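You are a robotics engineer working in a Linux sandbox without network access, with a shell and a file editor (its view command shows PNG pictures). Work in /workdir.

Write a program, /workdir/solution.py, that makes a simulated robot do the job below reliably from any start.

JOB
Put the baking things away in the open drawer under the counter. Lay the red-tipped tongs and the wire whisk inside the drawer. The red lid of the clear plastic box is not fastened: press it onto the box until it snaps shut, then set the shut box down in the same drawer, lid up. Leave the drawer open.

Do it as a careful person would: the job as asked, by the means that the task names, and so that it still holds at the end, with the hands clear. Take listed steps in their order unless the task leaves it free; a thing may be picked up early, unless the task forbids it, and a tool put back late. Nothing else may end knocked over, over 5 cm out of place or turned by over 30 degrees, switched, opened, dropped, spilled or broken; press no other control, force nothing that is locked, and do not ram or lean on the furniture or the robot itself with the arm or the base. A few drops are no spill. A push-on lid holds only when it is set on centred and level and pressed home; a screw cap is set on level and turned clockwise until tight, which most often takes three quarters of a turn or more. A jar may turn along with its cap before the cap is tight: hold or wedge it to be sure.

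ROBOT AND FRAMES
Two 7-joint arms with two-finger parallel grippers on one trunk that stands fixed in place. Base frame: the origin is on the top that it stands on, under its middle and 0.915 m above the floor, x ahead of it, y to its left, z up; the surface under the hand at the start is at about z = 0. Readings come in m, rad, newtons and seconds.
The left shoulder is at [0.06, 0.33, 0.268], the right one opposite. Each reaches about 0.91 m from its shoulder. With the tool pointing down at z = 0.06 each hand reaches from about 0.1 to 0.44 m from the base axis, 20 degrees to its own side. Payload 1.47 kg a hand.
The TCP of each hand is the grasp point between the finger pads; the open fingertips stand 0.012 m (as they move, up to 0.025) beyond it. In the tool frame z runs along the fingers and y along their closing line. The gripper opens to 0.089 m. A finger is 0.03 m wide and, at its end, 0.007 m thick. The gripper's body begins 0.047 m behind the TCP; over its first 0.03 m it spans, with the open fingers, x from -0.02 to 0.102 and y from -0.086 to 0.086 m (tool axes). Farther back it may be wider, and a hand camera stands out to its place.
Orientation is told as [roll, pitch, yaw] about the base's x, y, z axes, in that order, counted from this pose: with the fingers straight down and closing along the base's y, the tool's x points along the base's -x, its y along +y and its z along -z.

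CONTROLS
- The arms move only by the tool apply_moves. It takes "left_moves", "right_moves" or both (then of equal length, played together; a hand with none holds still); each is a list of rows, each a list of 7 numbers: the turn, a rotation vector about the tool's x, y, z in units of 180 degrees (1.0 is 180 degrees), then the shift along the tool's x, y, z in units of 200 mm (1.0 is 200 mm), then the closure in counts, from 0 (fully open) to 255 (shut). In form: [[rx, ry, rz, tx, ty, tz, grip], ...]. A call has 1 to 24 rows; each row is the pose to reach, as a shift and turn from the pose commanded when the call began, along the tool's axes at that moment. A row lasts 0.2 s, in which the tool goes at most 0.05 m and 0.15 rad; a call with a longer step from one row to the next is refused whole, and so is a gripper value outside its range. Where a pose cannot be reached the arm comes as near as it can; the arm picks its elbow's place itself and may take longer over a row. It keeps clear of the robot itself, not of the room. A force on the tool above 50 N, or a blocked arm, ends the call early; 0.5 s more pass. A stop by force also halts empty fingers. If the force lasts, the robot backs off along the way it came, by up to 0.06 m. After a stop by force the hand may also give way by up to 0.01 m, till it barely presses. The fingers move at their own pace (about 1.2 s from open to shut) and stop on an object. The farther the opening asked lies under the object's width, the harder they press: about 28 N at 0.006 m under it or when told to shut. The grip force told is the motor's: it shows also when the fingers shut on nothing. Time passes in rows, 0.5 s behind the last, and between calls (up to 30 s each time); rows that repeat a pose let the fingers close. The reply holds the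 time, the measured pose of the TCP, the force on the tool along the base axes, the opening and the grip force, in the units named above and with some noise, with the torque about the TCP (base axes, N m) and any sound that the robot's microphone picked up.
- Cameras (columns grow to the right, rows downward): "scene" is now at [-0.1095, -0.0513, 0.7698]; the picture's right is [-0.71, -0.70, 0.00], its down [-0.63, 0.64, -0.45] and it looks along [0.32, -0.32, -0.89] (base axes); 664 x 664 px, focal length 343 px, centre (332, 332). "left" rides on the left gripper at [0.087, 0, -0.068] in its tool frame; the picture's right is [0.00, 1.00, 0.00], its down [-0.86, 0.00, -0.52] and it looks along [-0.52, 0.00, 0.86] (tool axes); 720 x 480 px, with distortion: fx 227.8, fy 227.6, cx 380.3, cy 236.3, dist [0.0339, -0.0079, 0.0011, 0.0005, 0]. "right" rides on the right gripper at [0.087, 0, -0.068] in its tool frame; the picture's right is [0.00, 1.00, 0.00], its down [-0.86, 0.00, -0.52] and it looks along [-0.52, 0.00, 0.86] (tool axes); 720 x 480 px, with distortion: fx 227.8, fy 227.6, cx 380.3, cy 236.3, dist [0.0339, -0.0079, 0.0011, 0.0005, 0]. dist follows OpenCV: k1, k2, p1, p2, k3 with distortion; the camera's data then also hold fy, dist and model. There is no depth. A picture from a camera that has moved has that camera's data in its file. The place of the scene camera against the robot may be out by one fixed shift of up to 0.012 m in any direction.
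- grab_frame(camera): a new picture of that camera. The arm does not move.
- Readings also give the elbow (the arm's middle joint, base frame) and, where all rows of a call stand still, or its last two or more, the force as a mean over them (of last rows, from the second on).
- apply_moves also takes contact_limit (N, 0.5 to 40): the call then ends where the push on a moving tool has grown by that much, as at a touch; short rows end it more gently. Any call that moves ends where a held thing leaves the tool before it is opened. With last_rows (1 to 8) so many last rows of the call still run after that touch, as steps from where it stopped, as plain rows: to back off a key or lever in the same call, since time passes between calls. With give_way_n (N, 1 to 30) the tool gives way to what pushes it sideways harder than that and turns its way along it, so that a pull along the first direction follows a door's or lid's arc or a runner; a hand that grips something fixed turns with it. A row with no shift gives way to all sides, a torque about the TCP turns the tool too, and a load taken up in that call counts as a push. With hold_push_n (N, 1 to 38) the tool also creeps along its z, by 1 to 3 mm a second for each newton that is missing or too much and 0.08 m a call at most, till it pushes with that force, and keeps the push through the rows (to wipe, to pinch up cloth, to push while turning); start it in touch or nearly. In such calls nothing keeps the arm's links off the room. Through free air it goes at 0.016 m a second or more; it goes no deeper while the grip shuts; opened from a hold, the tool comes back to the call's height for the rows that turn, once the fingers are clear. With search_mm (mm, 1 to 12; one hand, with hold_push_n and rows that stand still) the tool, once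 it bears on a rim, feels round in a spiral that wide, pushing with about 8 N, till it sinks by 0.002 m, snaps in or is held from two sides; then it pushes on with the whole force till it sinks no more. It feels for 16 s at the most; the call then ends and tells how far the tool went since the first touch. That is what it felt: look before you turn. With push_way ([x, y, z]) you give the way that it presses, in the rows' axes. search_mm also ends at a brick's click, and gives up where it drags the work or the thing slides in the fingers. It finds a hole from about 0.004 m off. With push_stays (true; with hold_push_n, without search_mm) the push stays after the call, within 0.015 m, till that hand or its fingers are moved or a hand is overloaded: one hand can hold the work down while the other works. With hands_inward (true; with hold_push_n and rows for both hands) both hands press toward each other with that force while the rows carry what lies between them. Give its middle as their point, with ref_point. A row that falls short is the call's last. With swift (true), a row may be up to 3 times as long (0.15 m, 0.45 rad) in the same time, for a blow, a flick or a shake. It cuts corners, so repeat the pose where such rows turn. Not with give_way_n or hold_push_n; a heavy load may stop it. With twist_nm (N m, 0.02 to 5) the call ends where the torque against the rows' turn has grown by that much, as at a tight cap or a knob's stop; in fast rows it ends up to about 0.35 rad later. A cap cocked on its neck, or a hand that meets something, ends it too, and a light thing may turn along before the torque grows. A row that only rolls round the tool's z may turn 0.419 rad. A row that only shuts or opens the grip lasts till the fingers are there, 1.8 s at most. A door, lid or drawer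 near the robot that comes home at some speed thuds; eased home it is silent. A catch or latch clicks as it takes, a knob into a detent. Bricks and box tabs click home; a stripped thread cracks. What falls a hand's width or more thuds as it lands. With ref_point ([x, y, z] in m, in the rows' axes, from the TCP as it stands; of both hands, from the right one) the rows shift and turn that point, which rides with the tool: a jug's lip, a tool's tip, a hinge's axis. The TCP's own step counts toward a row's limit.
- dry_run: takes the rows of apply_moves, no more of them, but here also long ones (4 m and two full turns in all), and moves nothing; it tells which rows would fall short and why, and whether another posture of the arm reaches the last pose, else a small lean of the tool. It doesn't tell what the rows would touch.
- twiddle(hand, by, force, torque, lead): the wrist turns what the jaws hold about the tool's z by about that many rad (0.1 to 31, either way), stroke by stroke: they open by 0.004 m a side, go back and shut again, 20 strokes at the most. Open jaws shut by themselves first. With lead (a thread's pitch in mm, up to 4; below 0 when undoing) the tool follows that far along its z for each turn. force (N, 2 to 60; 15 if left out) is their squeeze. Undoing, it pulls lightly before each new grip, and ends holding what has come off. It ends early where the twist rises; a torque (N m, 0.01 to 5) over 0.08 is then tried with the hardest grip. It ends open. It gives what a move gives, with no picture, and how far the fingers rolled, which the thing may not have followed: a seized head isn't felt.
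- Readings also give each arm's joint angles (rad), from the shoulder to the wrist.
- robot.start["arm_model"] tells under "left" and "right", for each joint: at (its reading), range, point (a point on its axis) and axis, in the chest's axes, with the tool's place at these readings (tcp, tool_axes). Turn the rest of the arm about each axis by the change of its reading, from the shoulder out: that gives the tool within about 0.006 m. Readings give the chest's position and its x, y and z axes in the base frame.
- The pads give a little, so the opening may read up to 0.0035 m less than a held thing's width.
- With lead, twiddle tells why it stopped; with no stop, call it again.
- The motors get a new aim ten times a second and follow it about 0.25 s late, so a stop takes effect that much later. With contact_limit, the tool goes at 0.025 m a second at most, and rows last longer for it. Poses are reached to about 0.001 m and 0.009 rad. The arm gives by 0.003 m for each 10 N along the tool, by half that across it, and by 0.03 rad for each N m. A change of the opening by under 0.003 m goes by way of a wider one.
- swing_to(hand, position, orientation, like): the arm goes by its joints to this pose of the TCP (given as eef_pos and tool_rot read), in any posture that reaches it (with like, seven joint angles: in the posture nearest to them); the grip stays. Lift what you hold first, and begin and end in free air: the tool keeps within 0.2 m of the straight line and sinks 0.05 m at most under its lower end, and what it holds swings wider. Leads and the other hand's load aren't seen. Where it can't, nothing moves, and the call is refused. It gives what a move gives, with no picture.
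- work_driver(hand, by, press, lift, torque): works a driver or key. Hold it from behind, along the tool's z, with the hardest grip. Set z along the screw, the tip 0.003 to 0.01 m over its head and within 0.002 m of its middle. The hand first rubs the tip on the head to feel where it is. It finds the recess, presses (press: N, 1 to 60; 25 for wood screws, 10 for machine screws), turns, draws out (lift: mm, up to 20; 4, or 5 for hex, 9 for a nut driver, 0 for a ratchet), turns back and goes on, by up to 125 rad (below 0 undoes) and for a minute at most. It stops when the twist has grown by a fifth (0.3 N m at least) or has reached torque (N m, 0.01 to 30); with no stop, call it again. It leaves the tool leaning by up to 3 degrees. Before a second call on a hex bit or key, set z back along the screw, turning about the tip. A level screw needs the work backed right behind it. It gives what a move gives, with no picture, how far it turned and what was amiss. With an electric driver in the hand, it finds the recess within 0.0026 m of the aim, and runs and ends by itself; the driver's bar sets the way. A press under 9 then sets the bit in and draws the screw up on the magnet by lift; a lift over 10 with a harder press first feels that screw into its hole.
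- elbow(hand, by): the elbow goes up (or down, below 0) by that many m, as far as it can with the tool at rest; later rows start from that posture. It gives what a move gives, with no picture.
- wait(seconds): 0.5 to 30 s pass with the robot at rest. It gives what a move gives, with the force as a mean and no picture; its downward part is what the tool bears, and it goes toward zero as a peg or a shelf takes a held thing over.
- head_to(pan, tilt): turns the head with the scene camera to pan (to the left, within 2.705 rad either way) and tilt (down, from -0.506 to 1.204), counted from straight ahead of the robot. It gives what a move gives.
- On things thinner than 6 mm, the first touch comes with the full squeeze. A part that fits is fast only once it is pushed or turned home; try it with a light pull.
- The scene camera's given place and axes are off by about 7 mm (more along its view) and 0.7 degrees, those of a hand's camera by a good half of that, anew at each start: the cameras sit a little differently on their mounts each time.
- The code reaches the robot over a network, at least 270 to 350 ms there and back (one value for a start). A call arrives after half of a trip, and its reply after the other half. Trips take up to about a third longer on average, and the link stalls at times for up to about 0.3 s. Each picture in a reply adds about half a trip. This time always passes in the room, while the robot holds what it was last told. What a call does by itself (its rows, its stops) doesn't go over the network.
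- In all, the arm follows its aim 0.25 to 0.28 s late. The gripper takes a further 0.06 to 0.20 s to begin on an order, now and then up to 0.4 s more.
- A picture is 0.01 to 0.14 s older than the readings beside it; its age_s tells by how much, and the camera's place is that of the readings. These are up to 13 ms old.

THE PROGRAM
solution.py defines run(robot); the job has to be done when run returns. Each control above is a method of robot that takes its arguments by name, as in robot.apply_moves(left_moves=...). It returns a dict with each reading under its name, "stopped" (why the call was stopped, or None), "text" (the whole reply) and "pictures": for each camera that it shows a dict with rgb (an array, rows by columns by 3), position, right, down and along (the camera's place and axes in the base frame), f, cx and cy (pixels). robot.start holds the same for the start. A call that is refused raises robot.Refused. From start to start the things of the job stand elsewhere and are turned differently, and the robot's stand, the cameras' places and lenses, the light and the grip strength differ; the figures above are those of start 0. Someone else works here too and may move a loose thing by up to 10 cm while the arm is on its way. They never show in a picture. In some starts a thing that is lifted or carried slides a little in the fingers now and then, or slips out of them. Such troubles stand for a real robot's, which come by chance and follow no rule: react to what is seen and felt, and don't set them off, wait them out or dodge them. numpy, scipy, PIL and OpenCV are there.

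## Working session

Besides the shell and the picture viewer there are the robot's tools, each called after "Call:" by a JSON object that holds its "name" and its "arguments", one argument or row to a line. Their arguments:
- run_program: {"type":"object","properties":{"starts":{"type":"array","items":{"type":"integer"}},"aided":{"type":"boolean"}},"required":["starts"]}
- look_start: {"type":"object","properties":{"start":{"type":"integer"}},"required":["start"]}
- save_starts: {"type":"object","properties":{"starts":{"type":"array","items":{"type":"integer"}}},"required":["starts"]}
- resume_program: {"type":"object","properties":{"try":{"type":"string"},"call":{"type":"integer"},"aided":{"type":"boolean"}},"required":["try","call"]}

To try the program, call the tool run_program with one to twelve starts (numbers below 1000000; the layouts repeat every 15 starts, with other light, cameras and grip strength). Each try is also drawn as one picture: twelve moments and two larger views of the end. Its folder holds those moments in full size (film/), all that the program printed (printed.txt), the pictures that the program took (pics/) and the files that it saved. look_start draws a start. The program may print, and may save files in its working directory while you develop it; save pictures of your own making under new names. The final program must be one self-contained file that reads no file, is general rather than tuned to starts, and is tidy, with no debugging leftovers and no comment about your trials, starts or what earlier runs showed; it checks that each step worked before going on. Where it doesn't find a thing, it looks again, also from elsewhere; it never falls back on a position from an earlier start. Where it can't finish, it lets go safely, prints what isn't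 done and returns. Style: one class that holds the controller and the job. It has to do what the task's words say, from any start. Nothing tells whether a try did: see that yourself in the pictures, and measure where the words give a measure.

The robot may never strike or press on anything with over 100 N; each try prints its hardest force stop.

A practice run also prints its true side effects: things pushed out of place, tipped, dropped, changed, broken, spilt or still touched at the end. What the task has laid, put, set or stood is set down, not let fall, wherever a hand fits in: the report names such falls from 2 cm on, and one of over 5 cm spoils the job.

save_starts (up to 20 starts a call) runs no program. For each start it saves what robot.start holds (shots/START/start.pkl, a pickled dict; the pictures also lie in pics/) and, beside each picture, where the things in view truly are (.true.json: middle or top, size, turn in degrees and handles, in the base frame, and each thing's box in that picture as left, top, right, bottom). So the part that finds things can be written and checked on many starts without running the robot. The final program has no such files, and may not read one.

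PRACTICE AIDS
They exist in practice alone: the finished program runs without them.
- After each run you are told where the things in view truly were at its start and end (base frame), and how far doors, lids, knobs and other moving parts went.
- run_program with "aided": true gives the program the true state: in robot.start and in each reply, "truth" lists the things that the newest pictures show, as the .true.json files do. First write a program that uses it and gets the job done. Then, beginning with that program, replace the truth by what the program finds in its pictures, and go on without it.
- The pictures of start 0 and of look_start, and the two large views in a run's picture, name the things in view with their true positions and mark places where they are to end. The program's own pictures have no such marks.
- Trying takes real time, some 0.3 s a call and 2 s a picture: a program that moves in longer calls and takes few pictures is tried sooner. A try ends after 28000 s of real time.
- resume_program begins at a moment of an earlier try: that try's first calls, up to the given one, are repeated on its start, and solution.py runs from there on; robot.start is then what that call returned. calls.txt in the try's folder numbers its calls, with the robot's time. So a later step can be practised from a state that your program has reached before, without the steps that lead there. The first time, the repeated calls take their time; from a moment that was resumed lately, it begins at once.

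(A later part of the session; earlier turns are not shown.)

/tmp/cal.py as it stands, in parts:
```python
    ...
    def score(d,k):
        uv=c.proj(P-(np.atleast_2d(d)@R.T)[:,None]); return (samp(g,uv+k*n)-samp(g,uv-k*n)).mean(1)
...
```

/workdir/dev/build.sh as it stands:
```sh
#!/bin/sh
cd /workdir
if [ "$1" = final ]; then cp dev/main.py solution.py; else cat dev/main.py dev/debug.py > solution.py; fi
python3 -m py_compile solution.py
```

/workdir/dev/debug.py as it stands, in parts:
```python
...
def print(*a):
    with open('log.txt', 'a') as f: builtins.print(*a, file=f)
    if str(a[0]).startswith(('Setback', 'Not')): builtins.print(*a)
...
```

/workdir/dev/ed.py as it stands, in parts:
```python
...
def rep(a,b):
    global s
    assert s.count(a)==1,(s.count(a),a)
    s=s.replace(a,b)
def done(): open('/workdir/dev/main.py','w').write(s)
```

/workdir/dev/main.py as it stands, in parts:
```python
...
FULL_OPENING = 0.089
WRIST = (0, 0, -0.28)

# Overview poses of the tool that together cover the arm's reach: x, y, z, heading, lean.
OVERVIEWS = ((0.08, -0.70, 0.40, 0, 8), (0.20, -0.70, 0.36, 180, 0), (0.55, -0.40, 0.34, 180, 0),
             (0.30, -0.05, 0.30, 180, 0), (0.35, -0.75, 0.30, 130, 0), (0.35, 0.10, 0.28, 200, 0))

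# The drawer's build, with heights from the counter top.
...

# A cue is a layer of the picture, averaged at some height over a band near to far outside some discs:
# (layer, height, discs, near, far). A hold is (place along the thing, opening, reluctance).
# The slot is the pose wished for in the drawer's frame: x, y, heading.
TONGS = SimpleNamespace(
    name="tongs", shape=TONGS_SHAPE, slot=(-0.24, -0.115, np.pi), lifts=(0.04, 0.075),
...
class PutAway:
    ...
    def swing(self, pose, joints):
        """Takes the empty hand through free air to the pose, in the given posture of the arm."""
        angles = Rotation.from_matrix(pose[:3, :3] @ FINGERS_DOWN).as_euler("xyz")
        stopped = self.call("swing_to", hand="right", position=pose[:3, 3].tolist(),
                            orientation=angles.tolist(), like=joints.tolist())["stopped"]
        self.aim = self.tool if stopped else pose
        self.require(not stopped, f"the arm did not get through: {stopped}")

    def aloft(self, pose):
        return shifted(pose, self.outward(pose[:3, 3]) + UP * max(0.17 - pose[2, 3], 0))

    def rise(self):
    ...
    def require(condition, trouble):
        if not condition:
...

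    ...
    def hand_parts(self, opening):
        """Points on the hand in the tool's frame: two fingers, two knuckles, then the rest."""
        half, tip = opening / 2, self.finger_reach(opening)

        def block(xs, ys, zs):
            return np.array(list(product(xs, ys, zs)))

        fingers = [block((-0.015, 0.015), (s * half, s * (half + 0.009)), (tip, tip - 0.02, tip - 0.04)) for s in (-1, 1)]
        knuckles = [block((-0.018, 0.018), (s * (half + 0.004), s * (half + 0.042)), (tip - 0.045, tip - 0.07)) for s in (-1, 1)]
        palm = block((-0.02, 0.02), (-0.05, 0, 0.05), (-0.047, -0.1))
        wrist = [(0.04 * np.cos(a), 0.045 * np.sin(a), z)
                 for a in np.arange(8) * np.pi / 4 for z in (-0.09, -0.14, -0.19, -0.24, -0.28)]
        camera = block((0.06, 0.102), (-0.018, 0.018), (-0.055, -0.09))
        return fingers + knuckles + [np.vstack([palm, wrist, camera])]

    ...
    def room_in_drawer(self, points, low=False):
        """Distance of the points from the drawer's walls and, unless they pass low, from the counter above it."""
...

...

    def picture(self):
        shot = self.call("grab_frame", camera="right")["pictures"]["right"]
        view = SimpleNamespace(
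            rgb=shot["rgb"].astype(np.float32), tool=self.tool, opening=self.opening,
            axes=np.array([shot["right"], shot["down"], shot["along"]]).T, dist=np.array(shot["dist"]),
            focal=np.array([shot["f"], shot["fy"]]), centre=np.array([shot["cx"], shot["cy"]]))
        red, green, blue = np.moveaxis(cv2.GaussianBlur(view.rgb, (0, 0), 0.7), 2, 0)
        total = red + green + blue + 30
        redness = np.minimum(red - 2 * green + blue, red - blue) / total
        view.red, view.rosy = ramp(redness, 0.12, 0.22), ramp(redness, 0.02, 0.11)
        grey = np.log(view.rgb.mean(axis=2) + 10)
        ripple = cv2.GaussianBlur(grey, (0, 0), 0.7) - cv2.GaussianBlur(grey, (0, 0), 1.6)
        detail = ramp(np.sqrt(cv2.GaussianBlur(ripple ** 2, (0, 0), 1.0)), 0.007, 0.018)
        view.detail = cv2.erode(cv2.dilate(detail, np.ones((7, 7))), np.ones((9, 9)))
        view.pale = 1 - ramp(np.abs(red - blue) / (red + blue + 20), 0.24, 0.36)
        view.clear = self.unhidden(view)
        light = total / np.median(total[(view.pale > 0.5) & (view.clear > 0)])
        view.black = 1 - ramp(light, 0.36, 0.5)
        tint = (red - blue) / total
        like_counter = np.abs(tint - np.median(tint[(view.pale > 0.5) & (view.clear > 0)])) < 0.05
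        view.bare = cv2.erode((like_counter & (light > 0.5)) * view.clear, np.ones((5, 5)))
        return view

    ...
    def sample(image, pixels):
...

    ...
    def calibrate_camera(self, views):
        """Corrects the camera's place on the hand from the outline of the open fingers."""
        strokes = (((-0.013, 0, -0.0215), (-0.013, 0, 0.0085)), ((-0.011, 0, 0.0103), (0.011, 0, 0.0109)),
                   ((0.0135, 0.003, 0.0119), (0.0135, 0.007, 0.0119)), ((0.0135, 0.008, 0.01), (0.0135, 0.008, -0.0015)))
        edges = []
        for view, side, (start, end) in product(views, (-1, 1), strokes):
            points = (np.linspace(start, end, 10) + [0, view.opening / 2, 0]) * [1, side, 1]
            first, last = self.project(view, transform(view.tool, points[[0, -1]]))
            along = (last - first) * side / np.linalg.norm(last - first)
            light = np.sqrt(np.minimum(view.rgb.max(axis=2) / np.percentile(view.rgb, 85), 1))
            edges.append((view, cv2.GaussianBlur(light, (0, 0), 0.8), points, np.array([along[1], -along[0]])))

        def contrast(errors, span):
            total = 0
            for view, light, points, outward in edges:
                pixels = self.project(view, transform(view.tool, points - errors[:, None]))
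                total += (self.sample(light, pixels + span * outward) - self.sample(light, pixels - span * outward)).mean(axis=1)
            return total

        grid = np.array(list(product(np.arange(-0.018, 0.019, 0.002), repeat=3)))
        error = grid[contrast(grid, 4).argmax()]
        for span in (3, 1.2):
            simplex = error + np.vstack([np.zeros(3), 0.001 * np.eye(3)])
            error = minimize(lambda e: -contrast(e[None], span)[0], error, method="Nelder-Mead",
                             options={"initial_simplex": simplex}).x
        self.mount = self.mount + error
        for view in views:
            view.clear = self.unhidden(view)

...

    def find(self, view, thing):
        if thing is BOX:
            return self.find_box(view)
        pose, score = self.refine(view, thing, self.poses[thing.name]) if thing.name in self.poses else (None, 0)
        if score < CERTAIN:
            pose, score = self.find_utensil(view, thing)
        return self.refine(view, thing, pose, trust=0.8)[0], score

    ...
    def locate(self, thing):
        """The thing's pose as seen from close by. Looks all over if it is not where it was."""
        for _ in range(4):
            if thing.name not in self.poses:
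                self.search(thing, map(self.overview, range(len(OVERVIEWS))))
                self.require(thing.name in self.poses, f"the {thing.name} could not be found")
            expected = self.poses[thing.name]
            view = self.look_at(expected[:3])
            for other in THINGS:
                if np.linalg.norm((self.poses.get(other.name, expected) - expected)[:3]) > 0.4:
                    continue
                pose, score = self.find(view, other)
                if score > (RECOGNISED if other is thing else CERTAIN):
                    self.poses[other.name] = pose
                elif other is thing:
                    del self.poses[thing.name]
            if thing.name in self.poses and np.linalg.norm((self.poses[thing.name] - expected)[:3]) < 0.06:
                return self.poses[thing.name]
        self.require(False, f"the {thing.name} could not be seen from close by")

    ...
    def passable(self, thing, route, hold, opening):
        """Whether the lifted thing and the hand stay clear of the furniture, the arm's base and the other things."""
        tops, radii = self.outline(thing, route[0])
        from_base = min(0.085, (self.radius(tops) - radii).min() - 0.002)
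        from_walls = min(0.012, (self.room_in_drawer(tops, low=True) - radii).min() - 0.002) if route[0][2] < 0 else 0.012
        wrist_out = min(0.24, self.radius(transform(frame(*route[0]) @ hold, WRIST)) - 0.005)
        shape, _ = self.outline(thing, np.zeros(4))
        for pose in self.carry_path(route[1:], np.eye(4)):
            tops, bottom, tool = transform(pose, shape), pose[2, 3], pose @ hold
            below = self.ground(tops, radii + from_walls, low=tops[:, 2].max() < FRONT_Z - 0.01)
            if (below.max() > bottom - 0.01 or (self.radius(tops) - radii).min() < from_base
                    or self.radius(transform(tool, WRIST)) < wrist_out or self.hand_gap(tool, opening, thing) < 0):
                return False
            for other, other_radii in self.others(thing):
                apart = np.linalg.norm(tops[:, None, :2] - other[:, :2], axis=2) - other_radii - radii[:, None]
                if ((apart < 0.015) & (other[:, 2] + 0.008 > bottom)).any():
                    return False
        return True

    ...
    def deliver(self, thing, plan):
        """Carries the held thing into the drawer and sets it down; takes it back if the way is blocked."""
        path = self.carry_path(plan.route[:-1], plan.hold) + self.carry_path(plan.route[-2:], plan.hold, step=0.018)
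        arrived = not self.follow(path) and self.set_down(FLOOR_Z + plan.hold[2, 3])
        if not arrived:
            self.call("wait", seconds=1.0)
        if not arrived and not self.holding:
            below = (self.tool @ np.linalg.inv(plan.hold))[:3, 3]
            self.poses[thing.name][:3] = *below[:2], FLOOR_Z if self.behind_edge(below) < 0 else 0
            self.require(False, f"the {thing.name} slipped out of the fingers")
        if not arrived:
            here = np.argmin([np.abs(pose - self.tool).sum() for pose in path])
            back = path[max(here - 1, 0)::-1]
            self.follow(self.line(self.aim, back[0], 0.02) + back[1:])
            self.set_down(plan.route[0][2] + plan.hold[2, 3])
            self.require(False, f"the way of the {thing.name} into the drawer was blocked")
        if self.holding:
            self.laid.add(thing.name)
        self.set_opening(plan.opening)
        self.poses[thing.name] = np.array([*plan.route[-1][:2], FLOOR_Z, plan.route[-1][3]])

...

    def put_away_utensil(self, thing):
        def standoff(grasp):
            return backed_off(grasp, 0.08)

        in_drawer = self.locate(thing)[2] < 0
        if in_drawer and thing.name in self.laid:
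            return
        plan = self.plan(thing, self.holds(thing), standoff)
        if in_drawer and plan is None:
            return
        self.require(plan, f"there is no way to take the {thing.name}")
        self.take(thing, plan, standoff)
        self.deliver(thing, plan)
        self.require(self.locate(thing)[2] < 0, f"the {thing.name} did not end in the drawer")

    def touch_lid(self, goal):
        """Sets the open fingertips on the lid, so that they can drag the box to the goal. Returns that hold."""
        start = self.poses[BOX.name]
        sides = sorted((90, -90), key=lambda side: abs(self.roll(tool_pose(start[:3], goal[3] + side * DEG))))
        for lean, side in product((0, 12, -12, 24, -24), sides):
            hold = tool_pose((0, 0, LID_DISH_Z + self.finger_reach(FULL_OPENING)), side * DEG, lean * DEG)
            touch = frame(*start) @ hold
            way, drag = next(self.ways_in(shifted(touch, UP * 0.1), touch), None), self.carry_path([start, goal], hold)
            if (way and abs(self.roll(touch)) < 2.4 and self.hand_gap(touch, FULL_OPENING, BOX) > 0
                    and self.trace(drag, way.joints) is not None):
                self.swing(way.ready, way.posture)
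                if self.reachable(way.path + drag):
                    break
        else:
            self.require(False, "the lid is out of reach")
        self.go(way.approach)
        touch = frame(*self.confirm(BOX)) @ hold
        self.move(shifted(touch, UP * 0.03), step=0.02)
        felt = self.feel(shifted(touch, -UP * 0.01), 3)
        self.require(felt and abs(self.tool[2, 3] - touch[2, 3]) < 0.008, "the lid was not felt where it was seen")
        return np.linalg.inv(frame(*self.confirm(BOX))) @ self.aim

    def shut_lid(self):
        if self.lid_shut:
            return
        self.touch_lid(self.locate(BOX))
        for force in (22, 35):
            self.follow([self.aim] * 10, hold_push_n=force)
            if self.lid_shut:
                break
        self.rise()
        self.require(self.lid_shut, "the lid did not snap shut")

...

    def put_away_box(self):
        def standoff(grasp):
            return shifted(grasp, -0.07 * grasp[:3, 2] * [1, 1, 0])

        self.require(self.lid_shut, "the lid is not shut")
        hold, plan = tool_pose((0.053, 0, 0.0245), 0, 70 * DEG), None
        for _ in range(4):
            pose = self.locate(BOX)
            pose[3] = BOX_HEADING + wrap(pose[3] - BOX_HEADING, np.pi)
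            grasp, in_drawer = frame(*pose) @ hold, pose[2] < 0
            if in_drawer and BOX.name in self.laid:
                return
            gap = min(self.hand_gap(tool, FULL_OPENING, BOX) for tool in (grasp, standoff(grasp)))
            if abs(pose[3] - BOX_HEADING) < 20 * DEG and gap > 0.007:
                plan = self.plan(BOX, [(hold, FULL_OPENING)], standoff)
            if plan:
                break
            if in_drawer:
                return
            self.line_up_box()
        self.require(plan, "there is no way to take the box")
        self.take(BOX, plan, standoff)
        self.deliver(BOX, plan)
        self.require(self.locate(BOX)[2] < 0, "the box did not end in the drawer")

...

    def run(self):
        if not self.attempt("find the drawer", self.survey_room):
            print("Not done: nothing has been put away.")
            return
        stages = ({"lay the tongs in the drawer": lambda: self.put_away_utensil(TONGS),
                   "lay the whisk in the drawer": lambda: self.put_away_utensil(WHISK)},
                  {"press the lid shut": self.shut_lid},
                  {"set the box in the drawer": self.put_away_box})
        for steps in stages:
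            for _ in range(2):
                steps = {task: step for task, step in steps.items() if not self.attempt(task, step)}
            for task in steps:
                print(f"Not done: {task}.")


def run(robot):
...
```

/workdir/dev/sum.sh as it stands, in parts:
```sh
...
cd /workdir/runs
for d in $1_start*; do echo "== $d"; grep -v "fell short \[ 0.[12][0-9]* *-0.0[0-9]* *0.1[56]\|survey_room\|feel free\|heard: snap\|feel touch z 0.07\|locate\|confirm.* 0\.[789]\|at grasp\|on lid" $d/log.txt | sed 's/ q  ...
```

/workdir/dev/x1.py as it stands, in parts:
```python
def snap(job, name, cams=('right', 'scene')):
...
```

```bash
cd /workdir/runs; for s in 40 43 44; do echo "=== $s"; sed 's/ q \[.*//; s/; the commanded pose[^[]*/ /' 017_start$s/log.txt | cut -c1-170; done
```

```text
=== 40
[16s] survey_room drawer [ 0.7122 -0.4627] edge -0.413 tongs(0.111,-0.529,0.00,166)0.97 whisk(0.085,-0.883,0.00,117)0.96 box(0.220,-0.021,0.00,90)0.85 cpu 9
[29s] locate v5 tongs (0.113,-0.531,0.00,166) 0.98 err(1,2,-0) cpu 5
[40s] plan tongs #0 hold [-0.029  0.     0.031] side 180 lean 15 sway 0 lift 0.040 shares [0.0, 1.0] turn 14 to (0.473,-0.579,-0.12,180)
   confirm v6 tongs 0.89 shift [0. 1. 0.] err(1,1,-0)
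[50s] feel free z 0.0314 short 1.0 w 0.0682
   confirm v7 tongs 0.30 shift [ 16. -14.  -6.] err(36,47,-27)
Setback while trying to lay the tongs in the drawer: the tongs did not stay in place.
[60s] locate v8 tongs (0.160,-0.494,0.00,187) 0.93 err(-1,1,0) cpu 6
[72s] plan tongs #0 hold [-0.029  0.     0.031] side 180 lean 15 sway 0 lift 0.040 shares [-0.0, 1.0] turn -7 to (0.473,-0.579,-0.12,180)
   confirm v9 tongs 0.86 shift [0. 0. 0.] err(-1,1,0)
[82s] feel free z 0.0318 short 1.3 w 0.0680
   confirm v10 tongs 0.85 shift [-0.  0.  0.] err(-1,1,0)
[86s] take width 0.0127
[97s] feel touch z -0.1246 short 9.0 w 0.0127
[110s] locate v11 tongs (0.471,-0.581,-0.16,179) 0.90 err(-0,3,1)
[114s] locate v12 whisk (0.081,-0.877,0.00,117) 0.94 err(6,0,1)
[118s] plan whisk #0 hold [-0.055  0.     0.027] side -0 lean 0 sway 0 lift 0.040 shares [-0.0, 1.0] turn -15 to (0.617,-0.428,-0.12,102)
   confirm v13 whisk 0.85 shift [1. 0. 0.] err(6,-1,1)
[129s] feel free z 0.0275 short 1.4 w 0.0501
   confirm v14 whisk 0.83 shift [-0. -0.  0.] err(6,-0,1)
[132s] take width 0.0199
[148s] feel touch z -0.1284 short 8.1 w 0.0199
[160s] locate v15 whisk (0.621,-0.432,-0.16,103) 0.84 err(0,-4,1)
[165s] locate v16 box (0.219,-0.021,0.00,90) 0.93 err(-1,1,0)
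   confirm v17 box 0.96 shift [ 0.  1. -0.] err(-0,1,-0)
   ! apply_moves stopped in row 4 (right hand): the force on the tool changed by as much as was asked ['heard: snap'] [ 0.2185 -0.0212  0.0775]
[174s] feel touch z 0.0775 short 10.5 w 0.0888
   confirm v18 box 0.86 shift [ 0.  1. -0.] err(-0,1,-0)
[179s] follow fell short [ 0.2176 -0.0225  0.16  ]
[182s] locate v19 box (0.220,-0.019,0.00,90) 0.94 err(-1,1,0)
   confirm v20 box 0.96 shift [-0.  1. -0.] err(-0,1,0)
[192s] feel touch z 0.0776 short 10.7 w 0.0888
   confirm v21 box 0.86 shift [-0. -0. -0.] err(-1,1,-0)
[200s] locate v22 box (0.212,-0.019,0.00,133) 0.94 err(-0,1,0)
[206s] plan box #0 hold [0.053 0.    0.024] side -0 lean 70 sway 0 lift 0.020 shares [-0.0, 1.0] turn -3 to (0.401,-0.377,-0.12,-50)
   confirm v23 box 0.89 shift [-0.  2. -1.] err(2,-0,-0)
[213s] feel free z 0.0240 short 1.6 w 0.0887
   confirm v24 box 0.82 shift [-1. -1.  0.] err(1,1,-0)
[216s] take width 0.0783
[227s] feel touch z -0.1321 short 7.4 w 0.0783
[238s] locate v25 box (0.401,-0.376,-0.16,131) 0.87 err(-0,0,-0) cpu 5
=== 43
[15s] survey_room drawer [ 0.71   -0.4586] edge -0.406 tongs(0.097,-0.485,0.00,22)0.95 whisk(0.096,-0.663,0.00,180)0.93 box(0.218,-0.017,0.00,89)0.85 cpu 9
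[28s] locate v5 tongs (0.095,-0.481,0.00,22) 0.98 err(1,1,-1) cpu 5
[39s] reachable NO legs 2
[41s] reachable NO legs 2
[44s] reachable NO legs 2
[46s] reachable NO legs 2
[48s] reachable NO legs 2
[51s] reachable NO legs 2
[54s] plan tongs #2 hold [-0.037 -0.003  0.034] side 180 lean 30 sway -8 lift 0.075 shares [-0.0, -0.0] turn -202 to (0.469,-0.571,-0.12,-180)
   confirm v6 tongs 0.91 shift [ 0. -1.  0.] err(1,-0,-1)
[64s] feel free z 0.0352 short 1.5 w 0.0679
   confirm v7 tongs 0.86 shift [ 0. -1.  0.] err(1,-1,-1)
[69s] take width 0.0128
[89s] feel touch z -0.1198 short 10.4 w 0.0128
[102s] locate v8 tongs (0.471,-0.571,-0.16,-179) 0.88 err(-1,-1,-1)
[105s] locate v9 whisk (0.094,-0.661,0.00,179) 0.93 err(1,-2,-1)
[110s] plan whisk #0 hold [-0.055  0.     0.027] side -0 lean 0 sway 0 lift 0.040 shares [-0.0, 1.0] turn -78 to (0.615,-0.423,-0.12,101)
   confirm v10 whisk 0.77 shift [0. 0. 0.] err(1,-2,-1)
[121s] feel free z 0.0276 short 0.7 w 0.0499
   confirm v11 whisk 0.78 shift [-0. -2.  1.] err(1,0,0)
[124s] take width 0.0201
[136s] feel touch z -0.1280 short 8.5 w 0.0201
[147s] locate v12 whisk (0.615,-0.417,-0.16,101) 0.81 err(9,-3,0)
[152s] locate v13 box (0.218,-0.021,0.00,89) 0.91 err(-1,2,-1)
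   confirm v14 box 0.96 shift [0. 2. 0.] err(1,2,-1)
[161s] feel touch z 0.0773 short 10.3 w 0.0887
   confirm v15 box 0.87 shift [0. 1. 0.] err(1,2,-0)
   ! apply_moves None ['heard: snap'] [ 0.2195 -0.0172  0.0751]
[166s] follow fell short [ 0.2185 -0.0196  0.1606]
[168s] locate v16 box (0.219,-0.021,0.00,89) 0.88 err(-2,1,-1)
   confirm v17 box 0.91 shift [-0.  2.  0.] err(0,1,-1)
[178s] feel touch z 0.0764 short 9.5 w 0.0886
   confirm v18 box 0.88 shift [-0. -0. -0.] err(0,2,-1)
[186s] locate v19 box (0.223,-0.022,0.00,133) 0.90 err(-0,2,-1)
[191s] plan box #0 hold [0.053 0.    0.024] side -0 lean 70 sway 0 lift 0.020 shares [-0.0, 1.0] turn -4 to (0.413,-0.356,-0.12,-50)
   confirm v20 box 0.88 shift [1. 3. 1.] err(1,-1,0)
[198s] feel free z 0.0245 short 0.5 w 0.0888
   confirm v21 box 0.88 shift [-1. -0. -0.] err(1,-0,0)
[201s] take width 0.0784
[212s] feel touch z -0.1328 short 6.7 w 0.0779
[224s] locate v22 box (0.411,-0.353,-0.16,129) 0.83 err(2,-1,-1) cpu 5
=== 44
[18s] survey_room drawer [ 0.7081 -0.4606] edge -0.404 tongs(-0.025,-0.481,0.00,-1)0.97 whisk(0.188,-0.445,0.00,276)0.83 box(0.218,-0.019,0.00,90)0.88 cpu 9
[32s] locate v5 tongs (-0.029,-0.481,0.00,-1) 0.98 err(2,2,0) cpu 6
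[43s] plan tongs #0 hold [-0.029  0.     0.031] side 180 lean 15 sway 0 lift 0.075 shares [-0.0, 1.0] turn -179 to (0.468,-0.575,-0.12,-180)
   confirm v6 tongs 0.18 shift [ 14. -14.  -2.] err(30,40,-25)
Setback while trying to lay the tongs in the drawer: the tongs did not stay in place.
[56s] locate v7 tongs (-0.025,-0.539,0.00,22) 0.95 err(4,3,0) cpu 8
[68s] plan tongs #0 hold [-0.025  0.     0.027] side -0 lean 0 sway 0 lift 0.075 shares [0.4, 1.0] turn 158 to (0.468,-0.575,-0.12,180)
   confirm v8 tongs 0.88 shift [ 1. -2.  0.] err(4,1,0)
[78s] feel free z 0.0279 short 0.9 w 0.0684
   confirm v9 tongs 0.83 shift [ 0. -1.  0.] err(4,0,0)
[82s] take width 0.0130
   ! apply_moves stopped in row 9 (right hand): the held thing left the tool [] [ 0.0028 -0.5894  0.1022]
Setback while trying to lay the tongs in the drawer: the tongs slipped out of the fingers.
[98s] locate v11 tongs (-0.031,-0.542,0.00,21) 0.96 err(1,2,-1) cpu 8
[106s] plan tongs #0 hold [-0.025  0.     0.027] side -0 lean 0 sway 0 lift 0.075 shares [0.4, 1.0] turn 159 to (0.468,-0.575,-0.12,180)
   confirm v12 tongs 0.87 shift [ 1. -1.  1.] err(1,0,0)
[116s] feel free z 0.0274 short 0.7 w 0.0682
   confirm v13 tongs 0.83 shift [ 0. -0.  0.] err(1,0,0)
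[120s] take width 0.0128
   ! apply_moves stopped in row 11 (right hand): the held thing left the tool ['heard: thud'] [ 0.4361 -0.501   0.1028]
Setback while trying to lay the tongs in the drawer: the tongs slipped out of the fingers.
[136s] locate v14 tongs (0.446,-0.455,-0.16,114) 0.92 err(3,30,0) cpu 7
[146s] plan tongs #0 hold [-0.025  0.     0.027] side -0 lean 0 sway 0 lift -0.116 shares [1.0] turn 66 to (0.468,-0.575,-0.12,180)
   confirm v15 tongs 0.90 shift [1. 1. 0.] err(3,28,0)
[158s] feel free z -0.1289 short 0.6 w 0.0680
   confirm v16 tongs 0.86 shift [-0. -0.  0.] err(3,29,0)
[162s] take width 0.0130
[168s] feel touch z -0.1282 short 8.3 w 0.0130
[179s] locate v17 tongs (0.468,-0.573,-0.16,179) 0.89 err(1,28,-0) cpu 5
[187s] locate v18 whisk (0.178,-0.447,0.00,272) 0.89 err(-3,-6,-2)
[196s] plan whisk #0 hold [-0.045  0.     0.032] side -0 lean 30 sway 0 lift 0.040 shares [-0.0, 1.0] turn -170 to (0.613,-0.425,-0.12,102)
   confirm v19 whisk 0.90 shift [4. 0. 2.] err(-3,-2,0)
[207s] feel free z 0.0313 short 0.4 w 0.0497
   confirm v20 whisk 0.80 shift [1. 0. 1.] err(-3,-1,1)
[210s] take width 0.0202
[226s] feel touch z -0.1236 short 8.8 w 0.0200
[242s] locate v21 whisk (0.609,-0.415,-0.16,103) 0.86 err(8,-1,2)
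[248s] locate v22 box (0.220,-0.023,0.00,90) 0.92 err(-3,0,-0)
   confirm v23 box 0.95 shift [-2.  3. -0.] err(0,2,-0)
   ! apply_moves stopped in row 4 (right hand): the force on the tool changed by as much as was asked ['heard: snap'] [ 0.2179 -0.0198  0.0772]
[257s] feel touch z 0.0772 short 10.2 w 0.0888
   confirm v24 box 0.88 shift [ 1.  0. -0.] err(-0,2,-1)
[262s] follow fell short [ 0.2173 -0.0201  0.1608]
[265s] locate v25 box (0.221,-0.021,0.00,90) 0.93 err(-3,0,-0)
   confirm v26 box 0.95 shift [-1.  3. -0.] err(-0,2,-1)
[274s] feel touch z 0.0775 short 10.5 w 0.0892
   confirm v27 box 0.88 shift [ 1.  1. -0.] err(-0,2,-1)
[282s] locate v28 box (0.220,-0.024,0.00,126) 0.94 err(-2,2,-0)
[287s] plan box #0 hold [0.053 0.    0.024] side -0 lean 70 sway 0 lift 0.020 shares [0.0, 1.0] turn 4 to (0.411,-0.359,-0.12,-50)
   confirm v29 box 0.84 shift [0. 4. 0.] err(1,-1,-0)
[295s] feel free z 0.0245 short 1.1 w 0.0889
   confirm v30 box 0.83 shift [-1. -0. -1.] err(1,0,-1)
[297s] take width 0.0784
[308s] feel touch z -0.1319 short 7.6 w 0.0784
[319s] locate v31 box (0.408,-0.359,-0.16,130) 0.87 err(2,2,-0) cpu 5
```

```bash
cd /workdir && awk 'length>120{print FILENAME": "FNR": "length}' dev/main.py; python3 -m pyflakes dev/main.py 2>&1 | head; python3 - <<'E'
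import ast,re
src=open('/workdir/dev/main.py').read()
t=ast.parse(src)
names=set()
for n in ast.walk(t):
    if isinstance(n,ast.FunctionDef): names.add(n.name)
for n in t.body:
    if isinstance(n,ast.Assign):
        for x in ast.walk(n.targets[0]):
            if isinstance(x,ast.Name): names.add(x.id)
for n in sorted(names):
    c=len(re.findall(r'\b'+n+r'\b',src))
    if c<2: print('unused',n)
for a in sorted(set(re.findall(r'view\.(\w+)',src))|set(re.findall(r'self\.(\w+)',src))):
    c=len(re.findall(r'\b'+a+r'\b',src))
    if c<2: print('once',a)
E
cat dev/ed.py
```

```text
dev/main.py: 356: 122
dev/main.py: 357: 129
dev/main.py: 479: 121
dev/main.py: 492: 129
dev/main.py: 834: 122
python3.13: No module named pyflakes
unused __init__
s=open('/workdir/dev/main.py').read()
def cut(a,b,new):
    global s
    i=s.index(a); j=s.index(b,i) if b else len(s)
    s=s[:i]+new+s[j:]
def rep(a,b):
    global s
    assert s.count(a)==1,(s.count(a),a)
    s=s.replace(a,b)
def done(): open('/workdir/dev/main.py','w').write(s)
```

View /workdir/runs/017_start44/film.png

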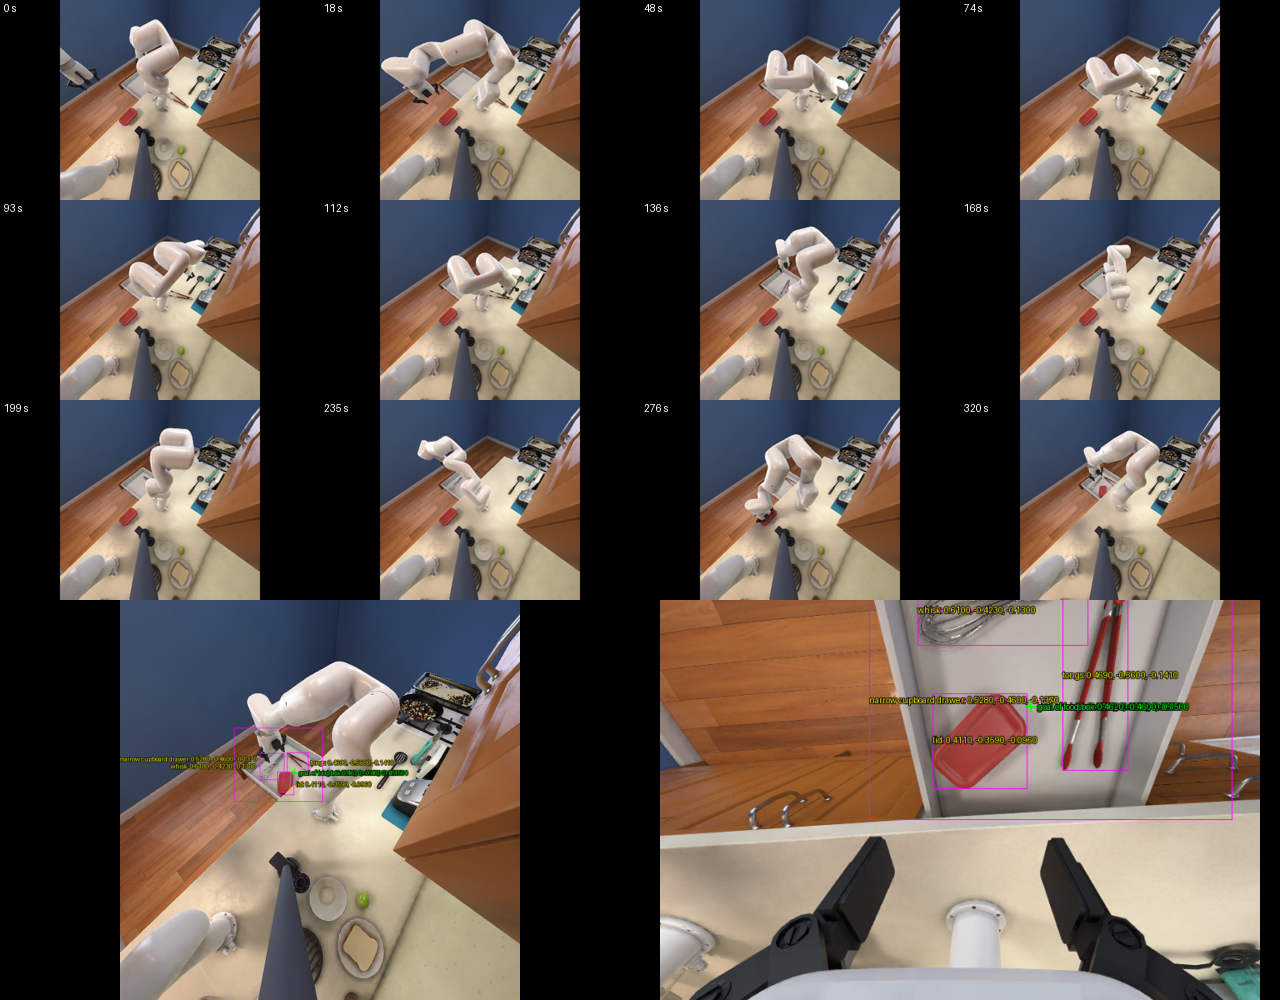

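```bash
cd /workdir && cp dev/main.py dev/main_v2.py && python3 - <<'E'
exec(open('/workdir/dev/ed.py').read())
rep('''# A cue is a layer of the picture, averaged at some height over a band near to far outside some discs:
# (layer, height, discs, near, far). A hold is (place along the thing, opening, reluctance).
# The slot is the pose wished for in the drawer's frame: x, y, heading.
''','''# What is known of each thing:
#   slot      the pose wished for in the drawer's frame: x, y, heading
#   lifts     the heights above the counter at which it may be carried
#   grip      the least and the greatest opening of fingers that have got it properly
#   in_place  how well a picture from close by must match if it has not moved
#   thicken   by how much its marks in a picture are grown and then shrunk, to close gaps
#   cues      (layer, height, discs, near, far): a layer's mean over a band near to far outside the discs
#   holds     (place along the thing, opening, reluctance)
''')
rep('''        fingers = [block((-0.015, 0.015), (s * half, s * (half + 0.009)), (tip, tip - 0.02, tip - 0.04)) for s in (-1, 1)]
        knuckles = [block((-0.018, 0.018), (s * (half + 0.004), s * (half + 0.042)), (tip - 0.045, tip - 0.07)) for s in (-1, 1)]
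''','''        fingers = [block((-0.015, 0.015), (s * half, s * (half + 0.009)), (tip, tip - 0.02, tip - 0.04))
                   for s in (-1, 1)]
        knuckles = [block((-0.018, 0.018), (s * (half + 0.004), s * (half + 0.042)), (tip - 0.045, tip - 0.07))
                    for s in (-1, 1)]
''')
rep('''        strokes = (((-0.013, 0, -0.0215), (-0.013, 0, 0.0085)), ((-0.011, 0, 0.0103), (0.011, 0, 0.0109)),
                   ((0.0135, 0.003, 0.0119), (0.0135, 0.007, 0.0119)), ((0.0135, 0.008, 0.01), (0.0135, 0.008, -0.0015)))
        edges = []
        for view, side, (start, end) in product(views, (-1, 1), strokes):
''','''        edges = []
        for view, side, (start, end) in product(views, (-1, 1), FINGER_EDGES):
''')
rep('''WRIST = (0, 0, -0.28)
''','''WRIST = (0, 0, -0.28)

# The edges of a fingertip that the hand's camera sees, in the tool's axes with y counted from the pad.
FINGER_EDGES = (((-0.013, 0, -0.0215), (-0.013, 0, 0.0085)), ((-0.011, 0, 0.0103), (0.011, 0, 0.0109)),
                ((0.0135, 0.003, 0.0119), (0.0135, 0.007, 0.0119)), ((0.0135, 0.008, 0.01), (0.0135, 0.008, -0.0015)))
''')
rep('''                total += (self.sample(light, pixels + span * outward) - self.sample(light, pixels - span * outward)).mean(axis=1)
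''','''                outside, inside = (self.sample(light, pixels + side * span * outward) for side in (1, -1))
                total += (outside - inside).mean(axis=1)
''')
rep('''        from_walls = min(0.012, (self.room_in_drawer(tops, low=True) - radii).min() - 0.002) if route[0][2] < 0 else 0.012
''','''        from_walls = 0.012
        if route[0][2] < 0:
            from_walls = min(from_walls, (self.room_in_drawer(tops, low=True) - radii).min() - 0.002)
''')
rep('''        self.require(False, f"the {thing.name} could not be seen from close by")''','''        raise RuntimeError(f"the {thing.name} could not be seen from close by")''')
rep('''            self.require(False, f"the {thing.name} slipped out of the fingers")''','''            raise RuntimeError(f"the {thing.name} slipped out of the fingers")''')
rep('''            self.require(False, f"the way of the {thing.name} into the drawer was blocked")''','''            raise RuntimeError(f"the way of the {thing.name} into the drawer was blocked")''')
rep('''            self.require(False, "the lid is out of reach")''','''            raise RuntimeError("the lid is out of reach")''')
rep('''    def picture(self):
''','''    def picture(self):
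        """A picture from the hand, with layers from 0 to 1 that tell how red, busy, pale, dark or bare it is."""
''')
rep('''    def aloft(self, pose):
''','''    def aloft(self, pose):
        """The nearest pose in free air from which the arm can swing."""
''')
rep('''    def find(self, view, thing):
''','''    def find(self, view, thing):
        """The thing's likeliest pose anywhere in the picture, and its score."""
''')
rep('''    def put_away_utensil(self, thing):
''','''    def put_away_utensil(self, thing):
        """Lays a utensil in the drawer. One that has fallen in is laid properly if the hand can get at it."""
''')
rep('''    def shut_lid(self):
''','''    def shut_lid(self):
        """Presses on the middle of the lid until it has been heard to snap."""
''')
rep('''    def put_away_box(self):
''','''    def put_away_box(self):
        """Takes the shut box from one end, lining it up first if need be, and sets it down in the drawer."""
''')
rep('''    def run(self):
''','''    def run(self):
        """Does the steps in their order. A step that failed gets a second turn after the others of its stage."""
''')
done()
E
awk 'length>120{print FILENAME": "FNR": "length}' dev/main.py; dev/build.sh final; diff solution.py dev/main.py && echo same; grep -n "open(\|pickle\|truth\|start [0-9]" solution.py
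```

```text
same
```

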